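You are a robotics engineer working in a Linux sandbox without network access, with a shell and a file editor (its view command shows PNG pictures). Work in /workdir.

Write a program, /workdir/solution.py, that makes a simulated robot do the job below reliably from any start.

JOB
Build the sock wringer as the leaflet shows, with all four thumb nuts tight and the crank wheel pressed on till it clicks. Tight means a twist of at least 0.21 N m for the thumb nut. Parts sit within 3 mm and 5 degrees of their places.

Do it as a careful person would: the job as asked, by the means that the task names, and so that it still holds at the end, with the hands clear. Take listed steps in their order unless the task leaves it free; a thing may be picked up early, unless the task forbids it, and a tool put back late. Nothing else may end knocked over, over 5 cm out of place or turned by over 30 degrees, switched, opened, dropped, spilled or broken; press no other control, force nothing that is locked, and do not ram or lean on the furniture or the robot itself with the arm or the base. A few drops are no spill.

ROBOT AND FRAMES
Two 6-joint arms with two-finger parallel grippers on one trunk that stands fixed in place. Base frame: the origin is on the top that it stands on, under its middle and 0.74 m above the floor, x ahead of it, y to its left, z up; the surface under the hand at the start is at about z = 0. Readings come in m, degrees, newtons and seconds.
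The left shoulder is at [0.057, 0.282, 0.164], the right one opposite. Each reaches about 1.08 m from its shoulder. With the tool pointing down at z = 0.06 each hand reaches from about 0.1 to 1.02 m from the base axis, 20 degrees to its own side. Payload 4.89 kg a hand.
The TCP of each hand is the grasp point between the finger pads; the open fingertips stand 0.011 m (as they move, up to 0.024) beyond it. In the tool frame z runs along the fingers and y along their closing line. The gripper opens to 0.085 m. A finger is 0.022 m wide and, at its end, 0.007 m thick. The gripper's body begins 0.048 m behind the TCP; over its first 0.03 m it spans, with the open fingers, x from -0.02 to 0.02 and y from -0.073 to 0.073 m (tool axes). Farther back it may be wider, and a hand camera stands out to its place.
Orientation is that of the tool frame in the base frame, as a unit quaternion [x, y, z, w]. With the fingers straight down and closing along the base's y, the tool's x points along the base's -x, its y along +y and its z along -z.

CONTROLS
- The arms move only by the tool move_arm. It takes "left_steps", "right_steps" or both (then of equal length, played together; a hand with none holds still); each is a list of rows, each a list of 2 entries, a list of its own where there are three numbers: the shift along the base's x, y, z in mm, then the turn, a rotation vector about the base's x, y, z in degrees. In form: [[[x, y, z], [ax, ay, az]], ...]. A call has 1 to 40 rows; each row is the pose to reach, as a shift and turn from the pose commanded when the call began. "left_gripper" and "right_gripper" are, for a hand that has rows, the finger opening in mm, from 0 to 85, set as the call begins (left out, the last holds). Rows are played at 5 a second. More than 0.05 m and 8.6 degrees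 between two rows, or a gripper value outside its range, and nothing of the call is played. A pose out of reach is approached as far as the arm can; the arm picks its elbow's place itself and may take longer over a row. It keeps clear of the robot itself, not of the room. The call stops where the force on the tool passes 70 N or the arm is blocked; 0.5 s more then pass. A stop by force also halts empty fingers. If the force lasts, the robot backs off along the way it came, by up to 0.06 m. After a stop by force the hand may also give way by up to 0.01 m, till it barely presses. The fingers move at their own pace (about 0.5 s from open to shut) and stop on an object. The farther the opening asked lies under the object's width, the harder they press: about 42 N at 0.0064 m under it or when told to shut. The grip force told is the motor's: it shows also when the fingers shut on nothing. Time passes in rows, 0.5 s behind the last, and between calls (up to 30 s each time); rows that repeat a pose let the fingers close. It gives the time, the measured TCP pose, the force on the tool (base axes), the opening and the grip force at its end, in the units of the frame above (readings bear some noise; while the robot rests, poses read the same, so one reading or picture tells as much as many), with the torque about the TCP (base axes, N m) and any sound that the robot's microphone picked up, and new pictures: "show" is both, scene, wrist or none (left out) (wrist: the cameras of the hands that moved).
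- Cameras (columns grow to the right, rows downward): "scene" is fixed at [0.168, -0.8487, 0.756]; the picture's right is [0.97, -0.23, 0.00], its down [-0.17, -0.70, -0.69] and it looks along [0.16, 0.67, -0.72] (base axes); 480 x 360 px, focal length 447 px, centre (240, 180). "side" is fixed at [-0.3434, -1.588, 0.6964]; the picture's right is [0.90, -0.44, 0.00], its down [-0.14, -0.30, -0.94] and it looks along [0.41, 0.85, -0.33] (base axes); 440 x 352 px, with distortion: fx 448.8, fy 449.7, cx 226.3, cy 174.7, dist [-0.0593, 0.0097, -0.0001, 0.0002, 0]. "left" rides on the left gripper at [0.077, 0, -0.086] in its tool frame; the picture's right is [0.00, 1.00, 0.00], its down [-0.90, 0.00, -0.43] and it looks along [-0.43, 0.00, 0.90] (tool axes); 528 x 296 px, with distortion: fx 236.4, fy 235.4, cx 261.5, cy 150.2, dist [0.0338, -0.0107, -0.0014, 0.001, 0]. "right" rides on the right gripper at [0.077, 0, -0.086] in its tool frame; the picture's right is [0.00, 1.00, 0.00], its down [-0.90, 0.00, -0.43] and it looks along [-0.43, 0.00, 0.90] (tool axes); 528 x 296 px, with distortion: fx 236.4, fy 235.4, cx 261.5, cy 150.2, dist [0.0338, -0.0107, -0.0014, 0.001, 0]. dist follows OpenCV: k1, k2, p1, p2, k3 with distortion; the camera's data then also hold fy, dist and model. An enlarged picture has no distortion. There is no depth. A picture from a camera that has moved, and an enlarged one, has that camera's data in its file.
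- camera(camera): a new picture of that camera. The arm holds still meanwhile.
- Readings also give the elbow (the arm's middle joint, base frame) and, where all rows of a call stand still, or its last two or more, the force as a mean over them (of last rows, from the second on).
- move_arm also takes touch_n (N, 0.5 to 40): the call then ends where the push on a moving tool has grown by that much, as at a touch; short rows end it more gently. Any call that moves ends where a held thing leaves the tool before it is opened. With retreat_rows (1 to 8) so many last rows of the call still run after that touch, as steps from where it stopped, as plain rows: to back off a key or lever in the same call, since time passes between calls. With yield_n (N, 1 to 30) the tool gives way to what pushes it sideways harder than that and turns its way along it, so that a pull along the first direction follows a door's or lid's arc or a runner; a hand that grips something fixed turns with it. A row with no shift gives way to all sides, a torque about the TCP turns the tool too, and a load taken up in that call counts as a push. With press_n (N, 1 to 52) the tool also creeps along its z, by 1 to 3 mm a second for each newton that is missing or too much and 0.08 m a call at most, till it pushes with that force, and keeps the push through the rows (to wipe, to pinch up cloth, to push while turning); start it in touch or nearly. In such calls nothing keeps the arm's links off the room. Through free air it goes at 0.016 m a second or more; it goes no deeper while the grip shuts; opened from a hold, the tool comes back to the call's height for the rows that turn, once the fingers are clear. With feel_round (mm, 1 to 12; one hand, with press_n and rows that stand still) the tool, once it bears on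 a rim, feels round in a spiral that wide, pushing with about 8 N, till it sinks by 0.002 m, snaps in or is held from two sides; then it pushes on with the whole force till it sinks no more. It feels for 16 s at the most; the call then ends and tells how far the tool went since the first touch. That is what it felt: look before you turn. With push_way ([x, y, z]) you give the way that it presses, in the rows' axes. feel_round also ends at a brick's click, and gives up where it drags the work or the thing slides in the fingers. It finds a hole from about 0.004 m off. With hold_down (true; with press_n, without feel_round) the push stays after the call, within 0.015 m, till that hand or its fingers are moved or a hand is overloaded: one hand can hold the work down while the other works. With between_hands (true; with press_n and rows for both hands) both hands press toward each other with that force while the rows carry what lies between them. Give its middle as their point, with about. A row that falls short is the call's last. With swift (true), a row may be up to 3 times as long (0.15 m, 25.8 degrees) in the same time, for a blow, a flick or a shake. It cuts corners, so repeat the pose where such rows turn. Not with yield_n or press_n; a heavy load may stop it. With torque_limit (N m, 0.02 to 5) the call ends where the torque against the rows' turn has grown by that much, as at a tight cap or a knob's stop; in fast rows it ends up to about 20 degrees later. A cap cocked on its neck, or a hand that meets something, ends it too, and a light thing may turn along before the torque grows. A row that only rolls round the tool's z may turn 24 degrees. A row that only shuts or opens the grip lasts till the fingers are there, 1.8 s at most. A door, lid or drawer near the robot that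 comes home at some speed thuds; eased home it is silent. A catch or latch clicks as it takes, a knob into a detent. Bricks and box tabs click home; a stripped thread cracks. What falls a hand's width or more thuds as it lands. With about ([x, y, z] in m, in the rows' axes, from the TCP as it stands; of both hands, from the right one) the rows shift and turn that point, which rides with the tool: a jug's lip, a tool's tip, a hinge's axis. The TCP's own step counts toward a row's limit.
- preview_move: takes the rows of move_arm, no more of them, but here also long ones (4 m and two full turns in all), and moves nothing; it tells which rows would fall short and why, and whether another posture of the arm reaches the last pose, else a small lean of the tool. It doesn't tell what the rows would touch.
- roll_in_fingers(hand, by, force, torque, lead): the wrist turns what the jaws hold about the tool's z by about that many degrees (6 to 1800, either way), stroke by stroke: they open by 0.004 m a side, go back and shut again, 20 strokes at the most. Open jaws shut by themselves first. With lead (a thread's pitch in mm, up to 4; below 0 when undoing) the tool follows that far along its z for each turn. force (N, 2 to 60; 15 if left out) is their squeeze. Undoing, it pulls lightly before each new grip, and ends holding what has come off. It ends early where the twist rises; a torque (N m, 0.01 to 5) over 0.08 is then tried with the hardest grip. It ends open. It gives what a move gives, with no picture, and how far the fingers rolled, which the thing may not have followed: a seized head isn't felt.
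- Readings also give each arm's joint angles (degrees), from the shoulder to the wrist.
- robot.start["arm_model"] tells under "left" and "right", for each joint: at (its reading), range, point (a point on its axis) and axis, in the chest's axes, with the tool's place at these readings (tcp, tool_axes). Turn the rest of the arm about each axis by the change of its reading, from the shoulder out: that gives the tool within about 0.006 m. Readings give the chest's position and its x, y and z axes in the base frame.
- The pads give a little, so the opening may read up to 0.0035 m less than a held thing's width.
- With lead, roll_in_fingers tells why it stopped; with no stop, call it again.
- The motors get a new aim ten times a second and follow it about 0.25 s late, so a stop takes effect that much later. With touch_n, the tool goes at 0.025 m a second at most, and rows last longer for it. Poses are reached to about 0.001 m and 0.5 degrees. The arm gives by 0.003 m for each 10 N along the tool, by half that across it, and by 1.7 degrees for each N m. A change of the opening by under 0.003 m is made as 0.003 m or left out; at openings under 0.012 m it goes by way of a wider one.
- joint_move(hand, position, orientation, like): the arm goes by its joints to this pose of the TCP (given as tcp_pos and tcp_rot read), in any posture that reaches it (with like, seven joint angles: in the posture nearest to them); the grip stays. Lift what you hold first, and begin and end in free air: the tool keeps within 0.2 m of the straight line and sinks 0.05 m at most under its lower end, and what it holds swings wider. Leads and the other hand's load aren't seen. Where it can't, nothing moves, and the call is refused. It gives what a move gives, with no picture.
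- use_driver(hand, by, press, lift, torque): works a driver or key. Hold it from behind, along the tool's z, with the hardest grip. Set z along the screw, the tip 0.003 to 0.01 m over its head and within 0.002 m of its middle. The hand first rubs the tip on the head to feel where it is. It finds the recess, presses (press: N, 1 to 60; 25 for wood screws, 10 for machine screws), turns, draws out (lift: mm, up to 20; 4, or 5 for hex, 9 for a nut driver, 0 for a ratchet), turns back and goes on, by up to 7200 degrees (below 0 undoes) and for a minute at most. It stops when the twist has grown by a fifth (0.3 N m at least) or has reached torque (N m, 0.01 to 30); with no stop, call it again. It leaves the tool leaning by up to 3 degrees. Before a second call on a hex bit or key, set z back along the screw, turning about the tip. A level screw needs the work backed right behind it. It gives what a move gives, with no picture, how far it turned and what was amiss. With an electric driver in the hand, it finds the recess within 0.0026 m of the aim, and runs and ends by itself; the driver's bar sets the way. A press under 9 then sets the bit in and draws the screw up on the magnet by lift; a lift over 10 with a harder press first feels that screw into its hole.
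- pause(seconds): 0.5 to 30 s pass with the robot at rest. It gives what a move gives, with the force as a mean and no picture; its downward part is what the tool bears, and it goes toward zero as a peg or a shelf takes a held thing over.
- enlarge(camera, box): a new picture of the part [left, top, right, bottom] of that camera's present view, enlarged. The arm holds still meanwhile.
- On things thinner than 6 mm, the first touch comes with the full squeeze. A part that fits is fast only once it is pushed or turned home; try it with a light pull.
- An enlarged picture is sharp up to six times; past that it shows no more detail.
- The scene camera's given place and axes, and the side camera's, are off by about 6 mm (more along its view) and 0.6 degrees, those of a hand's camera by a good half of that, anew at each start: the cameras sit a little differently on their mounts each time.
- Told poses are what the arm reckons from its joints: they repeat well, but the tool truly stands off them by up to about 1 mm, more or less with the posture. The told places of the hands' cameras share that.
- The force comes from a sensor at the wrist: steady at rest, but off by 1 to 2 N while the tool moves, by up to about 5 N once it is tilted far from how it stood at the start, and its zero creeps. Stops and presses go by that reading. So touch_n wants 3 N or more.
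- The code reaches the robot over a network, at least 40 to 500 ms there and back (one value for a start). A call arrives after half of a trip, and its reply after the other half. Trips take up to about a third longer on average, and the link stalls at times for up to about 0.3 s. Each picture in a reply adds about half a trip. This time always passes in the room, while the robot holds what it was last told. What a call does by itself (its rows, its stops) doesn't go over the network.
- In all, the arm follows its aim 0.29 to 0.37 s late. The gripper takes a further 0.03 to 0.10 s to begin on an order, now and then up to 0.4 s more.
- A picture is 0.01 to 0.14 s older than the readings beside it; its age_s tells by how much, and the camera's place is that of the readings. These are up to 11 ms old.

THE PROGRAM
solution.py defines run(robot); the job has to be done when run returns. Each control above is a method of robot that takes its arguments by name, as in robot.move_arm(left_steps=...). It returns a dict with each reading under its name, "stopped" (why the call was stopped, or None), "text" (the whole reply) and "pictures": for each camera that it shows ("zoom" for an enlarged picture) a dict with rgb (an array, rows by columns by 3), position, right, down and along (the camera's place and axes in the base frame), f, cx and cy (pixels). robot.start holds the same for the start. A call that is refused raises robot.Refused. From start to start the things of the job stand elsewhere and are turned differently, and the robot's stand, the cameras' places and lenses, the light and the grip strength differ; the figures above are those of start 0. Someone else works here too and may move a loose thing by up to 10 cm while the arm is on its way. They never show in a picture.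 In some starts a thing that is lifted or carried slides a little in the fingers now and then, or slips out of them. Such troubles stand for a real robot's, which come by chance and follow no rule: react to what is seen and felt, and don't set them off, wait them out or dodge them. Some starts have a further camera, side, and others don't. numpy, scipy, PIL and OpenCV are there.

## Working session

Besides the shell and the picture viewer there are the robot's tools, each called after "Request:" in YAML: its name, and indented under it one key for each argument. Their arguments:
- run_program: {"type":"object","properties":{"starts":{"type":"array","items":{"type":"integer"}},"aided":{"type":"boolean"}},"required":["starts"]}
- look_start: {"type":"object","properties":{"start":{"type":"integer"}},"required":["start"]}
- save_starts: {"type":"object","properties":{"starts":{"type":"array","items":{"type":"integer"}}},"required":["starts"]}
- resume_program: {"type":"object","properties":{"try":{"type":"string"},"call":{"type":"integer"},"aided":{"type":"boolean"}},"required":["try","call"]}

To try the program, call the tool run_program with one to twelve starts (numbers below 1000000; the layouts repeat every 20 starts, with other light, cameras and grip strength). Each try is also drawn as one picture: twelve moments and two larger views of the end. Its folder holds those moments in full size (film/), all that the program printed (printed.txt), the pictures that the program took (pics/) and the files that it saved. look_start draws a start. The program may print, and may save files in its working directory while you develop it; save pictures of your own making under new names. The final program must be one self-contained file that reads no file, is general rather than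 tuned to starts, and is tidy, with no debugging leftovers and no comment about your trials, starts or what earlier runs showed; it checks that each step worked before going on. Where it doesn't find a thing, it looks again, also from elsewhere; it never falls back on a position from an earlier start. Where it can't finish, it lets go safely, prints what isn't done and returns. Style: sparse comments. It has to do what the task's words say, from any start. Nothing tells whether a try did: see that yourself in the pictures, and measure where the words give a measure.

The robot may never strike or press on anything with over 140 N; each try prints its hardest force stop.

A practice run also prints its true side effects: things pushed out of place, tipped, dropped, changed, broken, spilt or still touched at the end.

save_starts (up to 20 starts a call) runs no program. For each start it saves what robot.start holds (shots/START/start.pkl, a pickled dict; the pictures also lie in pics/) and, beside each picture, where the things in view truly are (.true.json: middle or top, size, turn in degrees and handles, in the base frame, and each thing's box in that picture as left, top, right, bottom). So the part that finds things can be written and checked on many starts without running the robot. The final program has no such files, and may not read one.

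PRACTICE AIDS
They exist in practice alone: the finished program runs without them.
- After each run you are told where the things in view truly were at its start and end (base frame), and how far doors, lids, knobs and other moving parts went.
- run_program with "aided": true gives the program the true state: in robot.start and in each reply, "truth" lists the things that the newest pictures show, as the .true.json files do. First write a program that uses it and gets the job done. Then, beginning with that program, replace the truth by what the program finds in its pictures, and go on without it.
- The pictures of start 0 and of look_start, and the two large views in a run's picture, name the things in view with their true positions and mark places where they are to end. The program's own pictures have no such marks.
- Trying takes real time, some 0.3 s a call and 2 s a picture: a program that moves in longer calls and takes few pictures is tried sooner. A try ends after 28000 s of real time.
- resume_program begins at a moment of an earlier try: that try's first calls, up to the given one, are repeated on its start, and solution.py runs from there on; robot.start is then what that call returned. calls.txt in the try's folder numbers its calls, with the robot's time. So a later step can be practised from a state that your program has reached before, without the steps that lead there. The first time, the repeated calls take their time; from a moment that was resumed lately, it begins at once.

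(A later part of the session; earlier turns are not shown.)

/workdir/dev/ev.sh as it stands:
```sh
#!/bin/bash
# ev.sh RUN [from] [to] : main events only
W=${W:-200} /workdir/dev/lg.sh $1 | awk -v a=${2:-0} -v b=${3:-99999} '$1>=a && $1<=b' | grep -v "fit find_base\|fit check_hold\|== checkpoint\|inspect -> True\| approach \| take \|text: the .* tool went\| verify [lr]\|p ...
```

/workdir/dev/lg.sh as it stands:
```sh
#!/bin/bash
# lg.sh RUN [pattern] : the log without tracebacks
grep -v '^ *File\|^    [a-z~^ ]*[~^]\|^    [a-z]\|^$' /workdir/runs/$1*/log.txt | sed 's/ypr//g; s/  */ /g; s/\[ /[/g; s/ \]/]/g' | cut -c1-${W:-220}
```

```bash
cd /workdir && dev/ev.sh 029_start22 0 420 | grep -v "> move_arm.*gripper\|recover\|refine update" | cut -c1-215 | head -120
```

```text
 48 36.0 detect leaflet [3] 0.2s [Fit(0.57/0.62 n130 [599.7 -24.6 129.1] [0.1 30. 0.])]
 48 36.0 detect base [4, 5, 6, 7] 2.0s [Fit(0.54/0.90 n1189 [396.3 -67.6 -0.] [-89.4 -0. 0.])]
 48 36.0 detect parts board [4, 5, 6, 7] 1.5s [Fit(0.49/0.67 n214 [346.3 255.4 4.] [0.1 -0. 0.])]
 48 36.0 detect roller board [4, 5, 6, 7] 1.4s [Fit(0.50/0.41 n231 [351.3 -334.9 4.] [-0.5 0. -0.])]
 48 36.0 detect drive roller [4, 5, 6, 7] 0.8s [Fit(0.58/0.93 n373 [290.5 -325.5 25.5] [-164.7 87.1 105.2])]
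 48 36.0 detect lower roller [4, 5, 6, 7] 1.7s [Fit(0.78/0.88 n202 [222.6 -325. 26.9] [-3.6 87.4 86.4])]
 48 36.0 detect bridge [4, 5, 6, 7] 2.3s [Fit(0.74/0.94 n566 [378. -325.3 12.3] [-90. -0.8 0.1])]
 48 36.0 detect tray [4, 5, 6, 7] 4.2s [Fit(0.84/0.77 n161 [508.8 -316.8 13.3] [-10.1 0.3 2.2])]
 48 36.0 detect block [4, 5, 6, 7] 8.6s [Fit(0.82/0.95 n215 [390. 393.4 23.7] [69.2 7.4 -3.]), Fit(0.85/0.88 n240 [445.3 228.4 25.7] [0. 0.1 0.6]), Fit(0.79/0.98 n222 [464.1 407.8 8.1] [-169.5 0.2 89.
 48 36.0 detect crank [4, 5, 6, 7] 33.3s [Fit(0.76/0.84 n175 [477.1 -420.5 26.6] [-90. -0.2 0.7])]
 48 36.0 detect nut [4, 5, 6, 7] 1.9s [Fit(0.82/0.94 n84 [228.2 356.1 15.9] [0. 0.1 0.1]), Fit(0.73/0.96 n167 [223.3 285.5 14.4] [-0. -1. 0.3]), Fit(0.76/0.87 n141 [222.9 165. 14.4] [0.1 1.3 -1.6]), F
 48 36.0 detect spring [4, 5, 6, 7] 1.4s [Fit(0.83/0.91 n112 [318.4 378.4 15.2] [-3.2 0.5 -0.6]), Fit(0.80/0.79 n81 [432.1 263.1 15.2] [-0. 1.9 -1.1]), Fit(0.83/0.60 n151 [353.1 261.3 15.] [-1.8 2.1 -
 48 36.0 detect plate [4, 5, 6, 7] 13.1s [Fit(0.85/0.75 n284 [311. 333.3 12.] [18.7 0.2 0.8]), Fit(0.80/0.74 n292 [345.4 195.2 11.7] [-90.1 0.4 3.5])]
 48 36.0 search .. ..
 48 36.0 advance tray ..
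 48 36.0 choose -> [tray[508.8 -316.6 13.] [-10.1 0. 0.], Move(right w56 o68 rel68 drop0 cost0.55 final lean0 at [396.3 -67.6 21.] [90.6 0. -0.])] 0.1s
 57 77.2 refine inspect tray [8, 9] Fit(0.90/0.88 n179 [509.1 -316.4 13.5] [-10.1 0.2 -3.3]) d[0.25 0.18 0.49] r[-3.17 0.78 -0.02]
 57 77.2 choose -> [tray[509. -316.3 13.] [-10.2 0. -0.], Move(right w56 o68 rel68 drop0 cost0.55 final lean0 at [396.3 -67.6 21.] [90.6 0. -0.])] 0.1s
 61 84.0 > move_arm right 12 {'touch_n': 7} p [509.4 -316.3 31.6] F [0.2, -0.1, 0.8] M [0.01, 0.04, 0.0] o 0.0684 0.1 | 
 63 87.8 put Move(right w56 o68 rel68 drop0 cost0.55 final lean0 at [396.3 -67.6 21.] [90.6 0. -0.])
 67 94.6 hold d[-1.22 -0.21 1.11] r[0.01 -0.87 -0.13]
 72 96.2 fit sight_base stack [11] sup 0.76 n36 d[0.8 0.89 -0.11] r[-0. -0. 0.01]
 74 105.3 > move_arm right 32 {'touch_n': 10} p [396.7 -66.8 49.8] F [0.4, -0.1, -0.3] M [0.01, 0.06, 0.0] o 0.056 20.2 | 
 77 106.4 hold d[-0.43 -0.04 -1.39] r[0.03 1.51 0.01]
 79 107.7 fit sight_base stack [13] sup 0.74 n120 d[-0.24 -0.12 0.05] r[0. -0. -0.19]
 81 111.5 > move_arm right 7 {'touch_n': 4} p [396.3 -68. 39.8] F [0.4, 0.0, 1.7] M [-0.06, 0.0, 0.01] o 0.056 20.4 | row 7 (right): TOUCH
 86 116.4 fit sight_base stack [14] sup 0.75 n201 d[0.11 0.02 0.23] r[0.01 -0.01 0.09]
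 86 116.4 refine verify tray [14] Fit(0.97/0.66 n76 [397.3 -68.6 21.7] [90. -0.3 -0.2]) d[0.26 -1.77 0.46] r[0.33 -0.23 -0.49]
 86 116.4 advance block ..
 86 116.4 choose -> [block[445.2 228. 26.5] [-0.1 0. -0.], Move(left w18 o30 rel30 drop0 cost0.38 final lean0 at [396.4 13.2 34.7] [0.5 0. 0.])] 0.3s
 95 128.9 refine inspect block [15, 16] Fit(0.87/0.86 n264 [445.8 228.1 25.8] [0.1 -0.4 -0.1]) d[0.61 0.08 -0.71] r[-0.15 -0.37 0.22]
 95 128.9 choose -> [block[445.5 228.2 26.5] [0.3 -0. 0.], Move(left w18 o30 rel30 drop0 cost0.38 final lean0 at [396.4 13.2 34.7] [0.5 0. 0.])] 0.1s
 99 135.7 > move_arm left 12 {'touch_n': 7} p [445.6 228.5 56.9] F [-0.8, 0.6, 0.9] M [-0.09, -0.12, 0.02] o 0.03 0.0 | 
 101 138.6 > move_arm left 7 {} p [445.1 228.7 116.7] F [-0.8, 0.1, 0.0] M [-0.01, -0.11, -0.01] o 0.01 0.2 | row 5 (left): the held thing left the tool (M)
 101 138.6 !! advance Blocked stopped in row 5 (left hand): the held thing left the tool; the commanded pose is now the measured one
 101 138.6 put_back left
 121 159.6 detect block [17, 18] 5.1s [Fit(0.85/0.86 n227 [446. 228.2 25.2] [1. -0.3 0.4])]
 121 159.6 advance block ..
 121 159.6 choose -> [block[445.8 228. 26.5] [1.1 -0. -0.], Move(left w18 o30 rel30 drop0 cost0.39 final lean0 at [395.8 11.6 34.5] [0.5 -0. 0.])] 0.2s
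 129 172.2 refine inspect block [19, 20] Fit(0.87/0.86 n264 [445.9 227.9 26.] [1.1 -0. 0.2]) d[0.09 -0.14 -0.53] r[0.17 -0.02 -0.06]
 129 172.2 choose -> [block[445.8 227.8 26.5] [1. 0. 0.], Move(left w18 o30 rel30 drop0 cost0.39 final lean0 at [395.8 11.6 34.5] [0.5 -0. 0.])] 0.1s
 133 178.9 > move_arm left 12 {'touch_n': 7} p [446.2 227.7 56.1] F [-0.5, 0.2, 0.8] M [-0.02, -0.08, 0.03] o 0.0296 0.2 | 
 135 182.6 put Move(left w18 o30 rel30 drop0 cost0.39 final lean0 at [395.8 11.6 34.5] [0.5 -0. 0.])
 136 184.1 > move_arm left 11 {} p [439.9 131.9 159.3] F [-0.5, 0.1, 0.3] M [-0.02, -0.07, 0.0] o 0.0096 0.1 | row 5 (left): the held thing left the tool (M)
 136 184.1 !! travel left [396.2 11.5 199.1] [-179.6 0. 179.9] stopped in row 5 (left hand): the held thing left the tool; the commanded pose is now the measured one
 136 184.1 !! put Blocked stopped in row 5 (left hand): the held thing left the tool; the commanded pose is now the measured one
 136 184.1 !! advance Blocked stopped in row 5 (left hand): the held thing left the tool; the commanded pose is now the measured one
 136 184.1 put_back left
 156 205.4 detect block [21, 22] 5.6s [Fit(0.82/0.90 n206 [445.8 221.8 15.5] [-179.8 0.1 89.3])]
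 156 205.4 advance block ..
 156 205.4 choose -> [block[421.6 147.3 26.5] [48.3 0. 0.], Move(left w18 o30 rel30 drop0 cost0.61 final lean0 at [395.8 11.9 34.5] [0.5 -0. 0.])] 0.2s
 164 218.9 refine inspect block [23, 24] Fit(0.93/0.86 n285 [421.3 145.5 26.5] [45.6 -0.1 0.1]) d[-0.29 -1.73 0.] r[0.12 -0.02 -2.68]
 164 218.9 choose -> [block[421.3 145.5 26.5] [45.6 -0. 0.], Move(left w18 o30 rel30 drop0 cost0.60 final lean0 at [395.8 11.9 34.5] [0.5 -0. 0.])] 0.1s
 168 225.8 > move_arm left 12 {'touch_n': 7} p [421.4 145.3 56.4] F [-0.6, 0.2, 1.1] M [-0.02, -0.08, 0.02] o 0.0296 0.0 | 
 170 229.4 put Move(left w18 o30 rel30 drop0 cost0.60 final lean0 at [395.8 11.9 34.5] [0.5 -0. 0.])
 171 232.9 > move_arm left 14 {} p [395.4 11.5 199.] F [-0.4, 0.3, 1.2] M [-0.03, -0.04, 0.01] o 0.0084 0.0 | row 14 (left): the held thing left the tool (M)
 171 232.9 !! travel left [395.6 11.7 199.5] [-179.6 -0. -179.9] stopped in row 14 (left hand): the held thing left the tool; the commanded pose is now the measured one
 171 232.9 !! put Blocked stopped in row 14 (left hand): the held thing left the tool; the commanded pose is now the measured one
 171 232.9 !! advance Blocked stopped in row 14 (left hand): the held thing left the tool; the commanded pose is now the measured one
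 171 232.9 put_back left
 191 255.3 detect block [25, 26] 6.2s [Fit(0.34/0.52 n165 [507.5 597.3 18.9] [1.3 1.2 -0.5])]
 191 255.3 advance block ..
 191 255.3 choose -> [block[507.7 597.6 18.5] [0.1 0. -0.], Move(left w18 o30 rel30 drop0 cost0.47 final lean0 at [395.8 12. 34.5] [0.5 -0. 0.])] 0.2s
 199 269.9 refine inspect block [27, 28] Fit(0.30/0.17 n302 [506.8 598.1 19.9] [0.1 0.6 -1.9]) d[-0.89 0.51 1.4] r[-1.86 0.55 -0.02]
 199 269.9 refine inspect block [27, 28] Fit(0.31/0.17 n302 [508.1 597.9 21.6] [-0. -0.2 -2.7]) d[0.4 0.31 3.11] r[-2.72 -0.2 -0.14]
 199 269.9 inspect -> False 0.3s
 199 269.9 !! advance Failure the block is not where it was
 217 286.6 detect block [29, 30] 4.4s [Fit(0.36/0.64 n158 [406.6 65.1 14.8] [6. -8. 2.5])]
 217 286.6 advance block ..
 217 286.6 choose -> [block[390. 393.4 23.7] [69.2 7.4 -3.], Move(left w18 o30 rel30 drop0 cost0.76 final lean0 at [395.7 12.2 34.5] [0.5 -0. 0.])] 0.2s
 225 299.6 refine inspect block [31, 32] Fit(0.92/0.79 n300 [389.5 393.2 24.4] [69.6 8.4 -3.2]) d[-0.46 -0.18 0.66] r[-1.01 0.2 0.5]
 225 299.6 choose -> [block[389.5 393.2 24.4] [69.6 8.4 -3.2], Move(left w18 o30 rel30 drop0 cost0.78 final lean0 at [395.7 12.2 34.5] [0.5 -0. 0.])] 0.1s
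 229 306.4 > move_arm left 12 {'touch_n': 7} p [389.4 397.2 54.2] F [-0.5, 0.0, 0.5] M [0.01, -0.07, 0.04] o 0.0304 0.1 | 
 231 310.0 put Move(left w18 o30 rel30 drop0 cost0.78 final lean0 at [395.7 12.2 34.5] [0.5 -0. 0.])
 236 315.4 hold d[-0.09 -0.46 0.89] r[-0.12 -0.08 -0.41]
 241 317.0 fit sight_base stack [34] sup 0.29 n270 d[-0.23 -0.02 -0.] r[0. -0. 0.03]
 241 317.0 fit sight_base stack [34] sup 0.35 n266 d[-0.41 0.37 0.] r[0. 0. 0.84]
 241 317.0 !! put Failure the base is not where it was
 241 317.0 !! advance Failure the base is not where it was
 241 317.0 put_back left
 242 321.8 text: heard: thud
 243 325.6 > move_arm left 15 {'touch_n': 5} p [389.5 397.9 55.9] F [-0.6, 0.2, 0.6] M [0.01, -0.08, 0.04] o 0.018 36.3 | row 15 (left): TOUCH
 263 345.7 detect block [35, 36] 4.9s [Fit(0.40/0.53 n158 [359.9 707.3 8.8] [137. -5.2 74.1])]
 263 345.7 advance block ..
 263 345.7 choose -> [block[390.1 393.5 25.] [70.2 8.4 -3.2], Move(left w18 o30 rel30 drop0 cost0.78 final lean0 at [391.8 4.9 34.5] [1.3 -0. 0.])] 0.1s
 271 359.2 refine inspect block [37, 38] Fit(0.91/0.79 n301 [388.3 394.3 24.3] [69.5 8.2 -3.1]) d[-1.84 0.82 -0.67] r[0.19 0.02 -0.73]
 271 359.2 choose -> [block[388.3 394.3 24.3] [69.5 8.2 -3.1], Move(left w18 o30 rel30 drop0 cost0.78 final lean0 at [391.8 4.9 34.5] [1.3 -0. 0.])] 0.1s
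 276 367.5 > move_arm left 12 {'touch_n': 7} p [388.4 399.5 54.3] F [-1.3, -0.2, 0.9] M [0.05, -0.17, 0.05] o 0.03 0.1 | 
 278 371.1 put Move(left w18 o30 rel30 drop0 cost0.78 final lean0 at [391.8 4.9 34.5] [1.3 -0. 0.])
 283 376.5 hold d[-0.11 0.22 0.02] r[-0.07 -0. 0.19]
 288 378.0 fit sight_base stack [40] sup 0.76 n263 d[-0.14 0.34 -0.02] r[0. -0.01 -0.09]
 290 382.9 > move_arm left 40 {'touch_n': 5} p [392.1 5.9 173.2] F [-0.1, -0.4, 1.4] M [0.06, -0.05, 0.02] o 0.018 30.4 | row 11 (left): TOUCH
 291 391.4 > move_arm left 3 {'press_n': 7, 'push_way': [-0.0, -0.0, -1.0], 'feel_round': 2} p [392.1 5.5 102.] F [-0.6, 0.2, 1.1] M [0.04, -0.1, 0.04] o 0.018 30.2 | row 3 (left): it sank and bears a
 292 392.5 > move_arm left 14 {'touch_n': 5} p [392.1 5.5 101.9] F [-0.5, 0.1, 1.4] M [0.02, -0.11, 0.03] o 0.018 30.7 | row 3 (left): TOUCH
 293 397.6 > move_arm left 3 {'press_n': 7, 'push_way': [-0.0, -0.0, -1.0], 'feel_round': 2} p [390.9 5.8 101.7] F [0.0, -0.7, 1.4] M [0.0, -0.09, -0.03] o 0.018 30.3 | row 3 (left): it sank and bears
 294 398.6 > move_arm left 14 {'touch_n': 5} p [390.9 5.7 101.7] F [-0.2, -0.3, 1.5] M [0.04, -0.07, 0.01] o 0.018 30.4 | row 3 (left): TOUCH
 295 416.0 > move_arm left 3 {'press_n': 7, 'push_way': [-0.0, -0.0, -1.0], 'feel_round': 2} p [392.4 4.7 101.4] F [1.4, 9.6, 9.1] M [0.2, -0.06, -0.26] o 0.018 30.6 | 
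 297 418.6 > move_arm left 14 {'touch_n': 5} p [392.2 4.6 101.4] F [0.9, 4.3, 1.8] M [0.04, -0.1, -0.02] o 0.018 30.2 | row 3 (left): TOUCH
 298 422.4 > move_arm left 3 {'press_n': 7, 'push_way': [-0.0, -0.0, -1.0], 'feel_round': 2} p [390.9 6.4 101.5] F [-0.4, -1.4, 1.7] M [0.07, -0.09, -0.01] o 0.018 30.5 | row 3 (left): it sank and bea
 300 425.1 > move_arm left 14 {'touch_n': 5} p [391.2 5.8 101.7] F [-0.8, -0.6, 1.3] M [0.11, -0.1, 0.09] o 0.018 30.2 | row 3 (left): TOUCH
 301 430.8 > move_arm left 3 {'press_n': 7, 'push_way': [-0.0, -0.0, -1.0], 'feel_round': 2} p [392.4 5.6 101.3] F [-1.2, -0.2, 1.2] M [0.01, -0.05, 0.01] o 0.018 30.2 | row 3 (left): it sank and bear
 303 433.4 > move_arm left 14 {'touch_n': 5} p [392.6 5.7 101.4] F [-0.9, -0.3, 0.9] M [0.05, -0.12, 0.0] o 0.018 30.2 | row 3 (left): TOUCH
 304 439.0 > move_arm left 3 {'press_n': 7, 'push_way': [-0.0, -0.0, -1.0], 'feel_round': 2} p [390.6 6.2 101.3] F [-0.2, -0.5, 1.6] M [0.01, -0.19, -0.03] o 0.018 30.0 | row 3 (left): it sank and bea
 309 443.0 hold d[-0.18 -0.3 0.08] r[-0.07 0.61 0.02]
 314 444.6 fit sight_base stack [42] sup 0.77 n280 d[-0.46 0.25 -0.02] r[0. 0. 0.17]
 316 449.4 > move_arm left 40 {'touch_n': 5} p [391.9 5.5 172.9] F [-0.8, -0.2, 0.6] M [0.02, -0.11, 0.0] o 0.018 30.2 | row 12 (left): TOUCH
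 317 462.9 > move_arm left 3 {'press_n': 7, 'push_way': [-0.0, -0.0, -1.0], 'feel_round': 2} p [390.8 4.8 101.2] F [-0.4, 0.0, 1.2] M [0.1, -0.14, 0.01] o 0.018 30.7 | row 3 (left): it sank and bears 
 318 464.0 > move_arm left 14 {'touch_n': 5} p [390.8 4.8 101.2] F [-0.6, -0.2, 1.4] M [0.08, -0.15, 0.01] o 0.018 30.1 | row 3 (left): TOUCH
 319 469.2 > move_arm left 3 {'press_n': 7, 'push_way': [-0.0, -0.0, -1.0], 'feel_round': 2} p [391. 6.1 101.5] F [-0.2, -1.3, 1.6] M [0.06, -0.11, 0.01] o 0.018 30.3 | row 3 (left): it sank and bears
 320 470.2 > move_arm left 14 {'touch_n': 5} p [391. 6.1 101.5] F [-0.4, -0.8, 1.4] M [0.09, -0.08, 0.0] o 0.018 30.4 | row 3 (left): TOUCH
 321 476.0 > move_arm left 3 {'press_n': 7, 'push_way': [-0.0, -0.0, -1.0], 'feel_round': 2} p [392.4 5.2 101.1] F [-1.7, -0.3, 1.3] M [0.08, -0.08, 0.01] o 0.018 30.0 | row 3 (left): it sank and bear
 323 478.7 > move_arm left 14 {'touch_n': 5} p [392.4 5.3 101.3] F [-0.3, -0.4, 0.8] M [0.04, -0.06, 0.02] o 0.018 30.3 | row 3 (left): TOUCH
 324 483.8 > move_arm left 3 {'press_n': 7, 'push_way': [-0.0, -0.0, -1.0], 'feel_round': 2} p [390.8 5.6 101.1] F [-0.6, -0.6, 1.0] M [0.09, -0.16, 0.0] o 0.018 30.6 | row 3 (left): it sank and bears
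 326 486.5 > move_arm left 14 {'touch_n': 5} p [390.9 5.4 101.] F [-0.6, -0.5, 1.0] M [0.08, -0.09, 0.02] o 0.018 30.4 | row 3 (left): TOUCH
 327 492.2 > move_arm left 3 {'press_n': 7, 'push_way': [-0.0, -0.0, -1.0], 'feel_round': 2} p [392.1 5.8 101.4] F [-1.6, -0.6, 0.8] M [0.02, -0.07, -0.02] o 0.018 31.0 | row 3 (left): it sank and bea
 329 494.8 > move_arm left 14 {'touch_n': 5} p [392.2 6. 101.1] F [-0.7, -0.3, 0.6] M [0.01, -0.11, 0.01] o 0.018 30.5 | row 3 (left): TOUCH
 330 499.8 > move_arm left 3 {'press_n': 7, 'push_way': [-0.0, -0.0, -1.0], 'feel_round': 2} p [390.7 4.9 101.4] F [-0.3, -0.5, 1.0] M [0.06, -0.09, 0.01] o 0.018 30.7 | row 3 (left): it sank and bear
 335 503.8 hold d[-0.05 0.11 -0.03] r[0.01 -0.17 -0.01]
 340 505.3 fit sight_base stack [44] sup 0.75 n280 d[0.03 0.09 -0.01] r[0. 0. 0.09]
 342 515.1 > move_arm left 40 {'touch_n': 5} p [391.4 5.8 101.] F [-0.8, -0.9, 1.2] M [0.14, -0.08, 0.0] o 0.018 30.4 | row 36 (left): TOUCH
```

```bash
cd /workdir && ls && wc -l src/*.py && ls dev runs | head -150
```

```text
data
dev
dump.py
pics
runs
shots
solution.py
src
start0
  118 src/a_geometry.py
  320 src/b_shapes.py
  218 src/c_fit.py
  151 src/d_find.py
  285 src/e_arm.py
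  354 src/f_plan.py
  217 src/g_bench.py
  398 src/h_job.py
 2061 total
dev:
build.py
config.py
dims.py
ev.sh
explore_lib.py
hooks.py
lg.sh
lib.py
mont.py
mosaic.py
ov.py
src_v1
sub.py
t1.py
t10.py
t11.py
t12.py
t13.py
t14.py
t15.py
t16.py
t17.py
t18.py
t19.py
t2.py
t20.py
t21.py
t22.py
t23.py
t24.py
t25.py
t26.py
t27.py
t28.py
t29.py
t3.py
t30.py
t31.py
t32.py
t33.py
t34.py
t35.py
t36.py
t37.py
t38.py
t39.py
t4.py
t5.py
t6.py
t7.py
t8.py
t9.py
x1.py
x2.py
x3.py
x4.py
x5.py
x6.py
x7.py
x8.py

runs:
002_start0
003_start0
004_start0
005_start0
006_start0
006_start1
006_start2
006_start3
007_start10
007_start11
007_start12
007_start13
007_start14
007_start15
007_start4
007_start5
007_start6
007_start7
007_start8
007_start9
008_start16
008_start17
008_start18
008_start19
009_start0
010_start0
011_start0
011_start1
012_start0
013_start0
014_start0
015_start0
016_start0
017_start0
018_start12
018_start15
018_start18
018_start5
019_start0
019_start13
019_start3
019_start8
020_start3
021_start1
021_start13
021_start3
021_start8
022_start0
023_start8
024_start8
025_start8
026_start8
027_start8
028_start8
029_start22
029_start31
029_start35
029_start38
```

```bash
cd /workdir && cat src/a_geometry.py src/b_shapes.py
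```

```text
"""Builds the sock wringer: finds each part by fitting its model to the hand cameras'
pictures, plans a clear grasp, sets the part in its place and checks that it sits."""
import collections
import functools
import itertools
from contextlib import suppress
from dataclasses import dataclass, field

import cv2
import numpy as np
from scipy import ndimage
from scipy.spatial import cKDTree
from scipy.spatial.transform import Rotation

cv2.setNumThreads(1)

MM = 0.001
EX, EY, EZ = np.eye(3)


class Failure(Exception):
    """A step did not work."""


# ---------------------------------------------------------------- poses

def unit(v):
    v = np.asarray(v, float)
    return v / np.maximum(np.linalg.norm(v, axis=-1, keepdims=True), 1e-12)


def pose(rot=None, at=(0, 0, 0)):
    T = np.eye(4)
    if rot is not None:
        T[:3, :3] = rot
    T[:3, 3] = at
    return T


def rotation(vector):
    return cv2.Rodrigues(np.asarray(vector, float))[0]


def rotvec(R):
    return Rotation.from_matrix(R[:3, :3]).as_rotvec()


def turn(axis, degrees):
    return pose(rotation(unit(axis) * np.radians(degrees)))


def shift(x=0.0, y=0.0, z=0.0):
    return pose(at=(x, y, z))


def inv(T):
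    return pose(T[:3, :3].T, -T[:3, :3].T @ T[:3, 3])


def apply(T, points):
    return np.asarray(points) @ T[:3, :3].T + T[:3, 3]


def moved(T, by):
    return pose(T[:3, :3], T[:3, 3] + by)


def placed(T, at):
    return pose(T[:3, :3], at)


def nudged(T, step):
    """T shifted by step[:3] and turned about its own origin by step[3:]."""
    return pose(rotation(step[3:]) @ T[:3, :3], T[:3, 3] + step[:3])


def blend(A, B, t):
    return nudged(A, t * np.r_[B[:3, 3] - A[:3, 3], rotvec(B @ inv(A))])


def distance(A, B):
    return float(np.linalg.norm(A[:3, 3] - B[:3, 3]))


def angle(a, b):
    return float(np.degrees(np.arccos(np.clip(unit(a) @ unit(b), -1, 1))))


def tilt(T):
    """How far a tool pose is from pointing straight down."""
    return float(np.degrees(np.arccos(np.clip(-T[2, 2], -1, 1))))


def twist(A, B):
    trace = np.sum(A[:3, :3] * B[:3, :3])
    return float(np.degrees(np.arccos(np.clip((trace - 1) / 2, -1, 1))))


def heading(v):
    return float(np.degrees(np.arctan2(v[1], v[0])))


def aligning(a, b):
    """The least turn that takes direction a to direction b."""
    axis = np.cross(a, b)
    if np.linalg.norm(axis) < 1e-9:
        axis = np.cross(a, EX if abs(unit(a)[0]) < 0.9 else EY)
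    return turn(axis, angle(a, b))


def frame(y, z, at=(0, 0, 0)):
    z = unit(z)
    y = unit(y - z * (z @ y))
    return pose(np.column_stack([np.cross(y, z), y, z]), at)


DOWN = frame(EY, -EZ)

# ---------------------------------------------------------------- models of the parts

class Shape:
    """Boxes and upright cylinders, with the edges that show in a picture. Built in mm."""

    def __init__(self, step):
        self.step = step
        self.boxes, self.drums, self.outlines = [], [], []
        self.rows, self.skin_rows = [], []

    def line(self, a, b, n1, n2=None, weight=1.0, fillet=0.0):
        a, b = np.array(a, float), np.array(b, float)
        count = max(2, round(np.linalg.norm(b - a) / self.step))
        n2 = n1 if n2 is None else n2
        for t in (np.arange(count) + 0.5) / count:
            self.rows.append([*(a + t * (b - a)) * MM, *unit(b - a), *n1, *n2, weight, fillet * MM])

    def ring(self, centre, radius, face, wall=True, weight=1.0, fillet=0.0):
        count = max(14, round(2 * np.pi * radius / self.step))
        for a in np.arange(count) * 2 * np.pi / count:
            out = np.array([np.cos(a), np.sin(a), 0])
            self.rows.append([*(centre + radius * out) * MM, *np.cross(EZ, out), *face * EZ,
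                              *(out if wall else face * EZ), weight, fillet * MM])

    def box(self, centre, size, edges=True, skin=True, fillet=0.0):
        centre, half = np.array(centre, float), np.array(size, float) / 2
        self.boxes.append((centre * MM, half * MM))
        axes = np.eye(3)
        for i, j, k in ((0, 1, 2), (1, 2, 0), (2, 0, 1)):
            for s, t in itertools.product((-1, 1), repeat=2):
                mid = centre + s * half * axes[j] + t * half * axes[k]
                if edges:
                    run = (half[i] - fillet) * axes[i]
                    self.line(mid - run, mid + run, s * axes[j], t * axes[k], fillet=fillet)
            if skin:
                for s, u, v in itertools.product((-1, 1), self.spread(half[j]), self.spread(half[k])):
                    point = centre + s * half * axes[i] + u * axes[j] + v * axes[k]
                    self.skin_rows.append([*point * MM, *s * axes[i]])

    def drum(self, x, y, z0, z1, radius, rims=(True, True), skin=True, sides=True, fillet=0.0):
        self.drums.append((np.array([x, y, (z0 + z1) / 2]) * MM, radius * MM, (z1 - z0) / 2 * MM))
        for z, face, drawn in ((z0, -1, rims[0]), (z1, 1, rims[1])):
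            if drawn:
                self.ring(np.array([x, y, z]), radius, face, fillet=fillet)
        if sides:
            self.outline(x, y, z0 + fillet, z1 - fillet, radius, radius)
        if skin:
            for a in np.radians(np.arange(0, 360, 30)):
                out = np.array([np.cos(a), np.sin(a), 0])
                for z in self.spread((z1 - z0) / 2):
                    self.skin_rows.append([*([x, y, (z0 + z1) / 2 + z] + radius * out) * MM, *out])
                for (z, face), r in itertools.product(((z0, -1), (z1, 1)), (0.6, 0.8)):
                    self.skin_rows.append([*([x, y, z] + r * radius * out) * MM, *face * EZ])

    def outline(self, x, y, z0, z1, r0, r1, weight=1.0):
        count = max(2, round((z1 - z0) / self.step))
        for t in (np.arange(count) + 0.5) / count:
            self.outlines.append([x * MM, y * MM, (z0 + t * (z1 - z0)) * MM, (r0 + t * (r1 - r0)) * MM,
                                  (r1 - r0) / (z1 - z0), weight])

    def holes(self, places, heights, radius, weight=1.0):
        for (x, y), (z, face) in itertools.product(places, zip(heights, (-1, 1))):
            self.ring(np.array([x, y, z]), radius, face, wall=False, weight=weight)

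    def spread(self, half):
        count = max(2, round(half / self.step))
        return ((np.arange(count) + 0.5) / count * 2 - 1) * half

    def done(self, spacing=3 * MM):
        self.rows = np.array(self.rows).reshape(-1, 14)
        self.outlines = np.array(self.outlines).reshape(-1, 6)
        skin = np.array(self.skin_rows).reshape(-1, 6)
        self.skin, self.skin_normals = skin[:, :3], skin[:, 3:]
        cloud = []
        for centre, half in self.boxes:
            grid = np.stack(np.meshgrid(*[np.linspace(-h, h, int(2 * h / spacing) + 2) for h in half]), -1)
            grid = grid.reshape(-1, 3)
            cloud.append(centre + grid[(np.abs(grid) > half - 1e-6).any(1)])
        for centre, radius, half in self.drums:
            heights = np.linspace(-half, half, int(2 * half / spacing) + 2)
            radii = np.linspace(0, radius, int(radius / spacing) + 2)[:-1]
            for r, z in [(radius, z) for z in heights] + list(itertools.product(radii, (-half, half))):
                a = np.linspace(0, 2 * np.pi, int(2 * np.pi * r / spacing) + 2, endpoint=False)
                cloud.append(centre + np.column_stack([r * np.cos(a), r * np.sin(a), np.full(len(a), z)]))
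        self.cloud = np.vstack(cloud)
        self.reach = np.linalg.norm(self.cloud, axis=1).max()
        self.low, self.high = self.cloud.min(0), self.cloud.max(0)
        return self

    def depth(self, points):
        """Signed distance of points (own frame) from the surface."""
        best = np.full(points.shape[:-1], np.inf)
        x, y, z = np.moveaxis(points, -1, 0)
        for centre, half in self.boxes:
            a, b, c = np.abs(x - centre[0]) - half[0], np.abs(y - centre[1]) - half[1], np.abs(z - centre[2]) - half[2]
            outside = np.sqrt(np.maximum(a, 0) ** 2 + np.maximum(b, 0) ** 2 + np.maximum(c, 0) ** 2)
            best = np.minimum(best, outside + np.minimum(np.maximum(np.maximum(a, b), c), 0))
        for centre, radius, half in self.drums:
            a, b = np.hypot(x - centre[0], y - centre[1]) - radius, np.abs(z - centre[2]) - half
            best = np.minimum(best, np.hypot(np.maximum(a, 0), np.maximum(b, 0)) + np.minimum(np.maximum(a, b), 0))
        return best

    def hides(self, points, eye, grow):
        """Which points (own frame) are hidden from the eye by this shape, grown by a margin."""
        ray = eye - points
        ray = np.where(np.abs(ray) < 1e-9, 1e-9, ray)
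        hidden = np.zeros(len(points), bool)
        for centre, half in self.boxes:
            a, b = (centre - half - grow - points) / ray, (centre + half + grow - points) / ray
            hidden |= np.maximum(np.minimum(a, b).max(1), 0) < np.minimum(np.maximum(a, b).min(1), 1)
        for centre, radius, half in self.drums:
            p = points - centre
            qa = ray[:, 0] ** 2 + ray[:, 1] ** 2
            mid = -(p[:, 0] * ray[:, 0] + p[:, 1] * ray[:, 1]) / qa
            square = mid ** 2 - (p[:, 0] ** 2 + p[:, 1] ** 2 - (radius + grow) ** 2) / qa
            root = np.sqrt(np.maximum(square, 0))
            a, b = (-half - grow - p[:, 2]) / ray[:, 2], (half + grow - p[:, 2]) / ray[:, 2]
            near = np.maximum(np.maximum(np.minimum(a, b), mid - root), 0)
            hidden |= near < np.minimum(np.minimum(np.maximum(a, b), mid + root), 1)
        return hidden

    def edges(self, eye):
        """Points, tangents and weights of the edges seen from the eye."""
        rows = self.rows
        sight = unit(eye - rows[:, :3])
        f1, f2 = np.sum(sight * rows[:, 6:9], 1), np.sum(sight * rows[:, 9:12], 1)
        outer = np.minimum(f1, f2) < 0.06
        # An inner edge right beside the outline can't be told from it.
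        seen = (np.maximum(f1, f2) > 0.06) & (outer | (np.minimum(f1, f2) > 0.1))
        points, weights = rows[:, :3], rows[:, 12]
        if rows[:, 13].any():
            both = rows[:, 6:9] + rows[:, 9:12]
            out = unit(np.cross(rows[:, 3:6], sight))
            out *= np.sign(np.sum(out * both, 1))[:, None]
            points = points + rows[:, 13:] * (np.where(outer[:, None], out, unit(both)) - both)
            weights = weights * np.where(outer | (rows[:, 13] < 0.6 * MM), 1, 0.15)
        found = [np.column_stack([points, rows[:, 3:6], weights, rows[:, :3]])[seen]]
        lines = self.outlines
        if len(lines):
            away = eye - lines[:, :3]
            span = np.hypot(away[:, 0], away[:, 1])
            ratio = (lines[:, 3] + lines[:, 4] * away[:, 2]) / np.maximum(span, 1e-9)
            seen = (np.abs(ratio) < 0.9) & (span > 0.2 * np.abs(away[:, 2]))
            for side in (-1, 1):
                a = np.arctan2(away[:, 1], away[:, 0]) + side * np.arccos(np.clip(ratio, -1, 1))
                out = np.column_stack([np.cos(a), np.sin(a), 0 * a])
                points = lines[:, :3] + lines[:, 3:4] * out
                found.append(np.column_stack([points, unit(EZ + lines[:, 4:5] * out), lines[:, 5], points])[seen])
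        found = np.vstack(found)
        if len(self.boxes) + len(self.drums) > 1:
            found = found[~self.hides(found[:, 7:], eye, -0.3 * MM)]
        return found[:, :3], found[:, 3:6], found[:, 6]


class Group:
    """Several shapes, each with its pose, that are fitted as one."""

    def __init__(self, members):
        self.members = members

    def edges(self, eye):
        found = []
        for shape, T in self.members:
            points, tangents, weights = shape.edges(apply(inv(T), eye))
            rows = np.column_stack([apply(T, points), tangents @ T[:3, :3].T, weights])
            for other, U in self.members:
                if U is not T:
                    rows = rows[~other.hides(apply(inv(U), rows[:, :3]), apply(inv(U), eye), 0.4 * MM)]
            found.append(rows)
        found = np.vstack(found)
        return found[:, :3], found[:, 3:6], found[:, 6]


STUD_X, STUD_Y, STUD_TOP, LEDGE, DECK, BOARD, HANDLE_FOOT = 80, 29, 139, 125, 16, 8, 126


def make_base():
    s = Shape(4)
    s.box((0, 0, 10), (220, 110, 12), fillet=3.4)
    for x, y in itertools.product((-STUD_X, STUD_X), (-STUD_Y, STUD_Y)):
        s.drum(x, y, 0, STUD_TOP, 3, rims=(False, False), skin=False, sides=False)
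        s.outline(x, y, DECK + 5, LEDGE - 2, 3, 3)
    for x, y in itertools.product((-49, 49), (-31, 31)):
        s.box((x, y, DECK + 2), (20, 3, 4), edges=False, skin=False)
    return s.done()


def make_block():
    s = Shape(3)
    top, notch, mouth = 18.5, 4.6, 6.5
    s.box((0, 0, -5.5), (80, 18, 26), edges=False)
    for side in (-1, 1):
        s.box((side * 23, 0, 0), (34, 18, 37), edges=False)
        for face in (-1, 1):
            y, out = face * 9, face * EY
            s.line((side * mouth, y, top), (side * 40, y, top), out, EZ)
            s.line((side * 40, y, -top), (side * 40, y, top), out, side * EX)
            s.line((side * 40, -9, face * top), (side * 40, 9, face * top), face * EZ, side * EX)
            s.line((0, y, -top), (side * 40, y, -top), out, -EZ)
            s.line((side * notch, y, top - 6.4), (side * notch, y, top - 2), out)
            for a, b in ((0, 45), (45, 90)):
                s.line(*[(side * notch * np.sin(t), y, top - 6.4 - notch * np.cos(t)) for t in np.radians([a, b])], out)
        s.line((side * mouth, -9, top), (side * mouth, 9, top), EZ, weight=0.5)
    s.holes([(-STUD_Y, 0), (STUD_Y, 0)], (-top, top), 3.5)
    return s.done()


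def make_plate():
    s = Shape(3)
    s.box((0, 0, 0), (80, 18, 10), fillet=0.58)
    s.holes([(-STUD_Y, 0), (STUD_Y, 0)], (-5, 5), 3.8)
    return s.done()


def make_spring():
    s = Shape(2)
    s.drum(0, 0, -8, 8, 8.9)
    s.holes([(0, 0)], (-8, 8), 3.55)
    return s.done()


def make_nut():
    s = Shape(2)
    s.drum(0, 0, -2.5, 7.5, 13.6)
    s.drum(0, 0, -7.5, -2.5, 7, rims=(True, False), skin=False)
    s.holes([(0, 0)], (-7.5, 7.5), 3.25, weight=3)
    return s.done()


def make_roller(driven):
    s = Shape(4)
    end = 107 if driven else 91
    s.drum(0, 0, -69, 69, 17.9, fillet=1.8)
    s.drum(0, 0, -91, end, 4, rims=(False, False), skin=False, sides=False)
    s.outline(0, 0, -89, end - 2, 3.8, 3.8, 0.5)
    for z, face in ((-91, -1), (end, 1)):
        s.ring(np.array([0, 0, z]), 3.8, face, weight=0.5, fillet=1.5)
    if driven:
        s.drum(0, 0, 91.5, 94.5, 7, skin=False)
    return s.done()


def make_bridge():
    s = Shape(4)
    for side in (-1, 1):
        s.box((side * STUD_X, 0, 0), (18, 80, 10))
        for face in (-1, 1):
            s.line((-71, side * 11, face * 5), (71, side * 11, face * 5), side * EY, face * EZ)
    s.box((0, 0, 0), (150, 22, 10), edges=False)
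    s.box((0, 0, 9), (100, 16, 16), fillet=2)
    s.holes(list(itertools.product((-STUD_X, STUD_X), (-STUD_Y, STUD_Y))), (-5, 5), 3.6)
    return s.done()


def make_tray():
    s = Shape(4)
    s.box((0, 0, 0), (128, 56, 10), edges=False)
    for side, face in itertools.product((-1, 1), repeat=2):
        s.line((-57, side * 28, face * 5), (57, side * 28, face * 5), side * EY, face * EZ, fillet=0.8)
        s.line((side * 64, -21, face * 5), (side * 64, 21, face * 5), side * EX, face * EZ, fillet=0.8)
    return s.done()


def make_crank():
    s = Shape(3)
    s.drum(0, 0, -6, 6, 26.9, fillet=1.3)
    s.drum(0, 0, -18, -6, 10, rims=(True, False), skin=False)
    s.drum(18, 0, 6, 28.3, 5.3, rims=(False, False), skin=False, sides=False)
    s.outline(18, 0, 7, 25, 5.2, 6.3, 2)
    s.ring(np.array([18, 0, 28.3]), 6.3, 1, weight=2, fillet=3)
    return s.done()


def make_board(length, width):
    s = Shape(12)
    s.box((0, 0, 0), (length, width, BOARD))
    return s.done(0.05)


def make_leaflet():
    s = Shape(12)
    s.box((0, 0, 0), (2, 420, 297))
    s.done(0.05)
    s.boxes.append((np.array([0.06, 0, -0.06]), np.array([0.06, 0.21, 0.1])))
    return s


@dataclass
class Kind:
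    """A kind of thing. Its tint is a middle and a spread (see View.tints); its rests are the
    ways it can lie: axis and degrees of tilt, and the span of headings that look different."""
    shape: Shape
    count: int
    tint: tuple
    rests: list
    round: bool = False


GREEN = ((-0.28, -0.17, -0.3), (0.19, 0.13, 1.5))
SLATE = ((-0.02, 0.03, -0.4), (0.07, 0.07, 0.5))
KINDS = {
    "leaflet": Kind(make_leaflet(), 1, ((0.05, -0.07, 0.6), (0.12, 0.12, 0.55)), [(EY, 30, 20)]),
    "base": Kind(make_base(), 1, GREEN, [(EX, 0, 180)]),
    "parts board": Kind(make_board(300, 250), 1, SLATE, [(EX, 0, 180)]),
    "roller board": Kind(make_board(320, 250), 1, SLATE, [(EX, 0, 180)]),
    "drive roller": Kind(make_roller(True), 1, ((0.7, -0.09, -0.5), (0.35, 0.16, 1.5)), [(EY, 90, 360)], True),
    "lower roller": Kind(make_roller(False), 1, ((0.11, -0.2, 0.1), (0.09, 0.11, 1.2)), [(EY, 90, 180)], True),
    "bridge": Kind(make_bridge(), 1, GREEN, [(EX, 0, 180)]),
    "tray": Kind(make_tray(), 1, ((0.04, -0.04, 0.6), (0.09, 0.09, 0.55)), [(EX, 0, 180)]),
    "block": Kind(make_block(), 4, ((0.26, -0.35, 0), (0.16, 0.15, 2)), [(EX, 0, 180), (EX, 90, 360)]),
    "crank": Kind(make_crank(), 1, ((0.01, 0, -0.8), (0.09, 0.09, 0.75)), [(EX, 0, 360), (EY, 36, 360)]),
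    "nut": Kind(make_nut(), 4, ((0.17, -0.6, 0), (0.2, 0.33, 2)), [(EY, 0, 1), (EY, 40, 360)], True),
    "spring": Kind(make_spring(), 4, ((0.6, -0.53, -0.3), (0.27, 0.25, 2)),
                   [(EY, 0, 1), (EY, 30, 360), (EY, 90, 180)], True),
    "plate": Kind(make_plate(), 2, ((0.03, -0.02, 0.3), (0.13, 0.13, 1.2)), [(EX, 0, 180)]),
}
SHAPES = {name: kind.shape for name, kind in KINDS.items()}
BOARDS = ("roller board", "parts board")
FIXTURES = ("leaflet", "base", *BOARDS)
```

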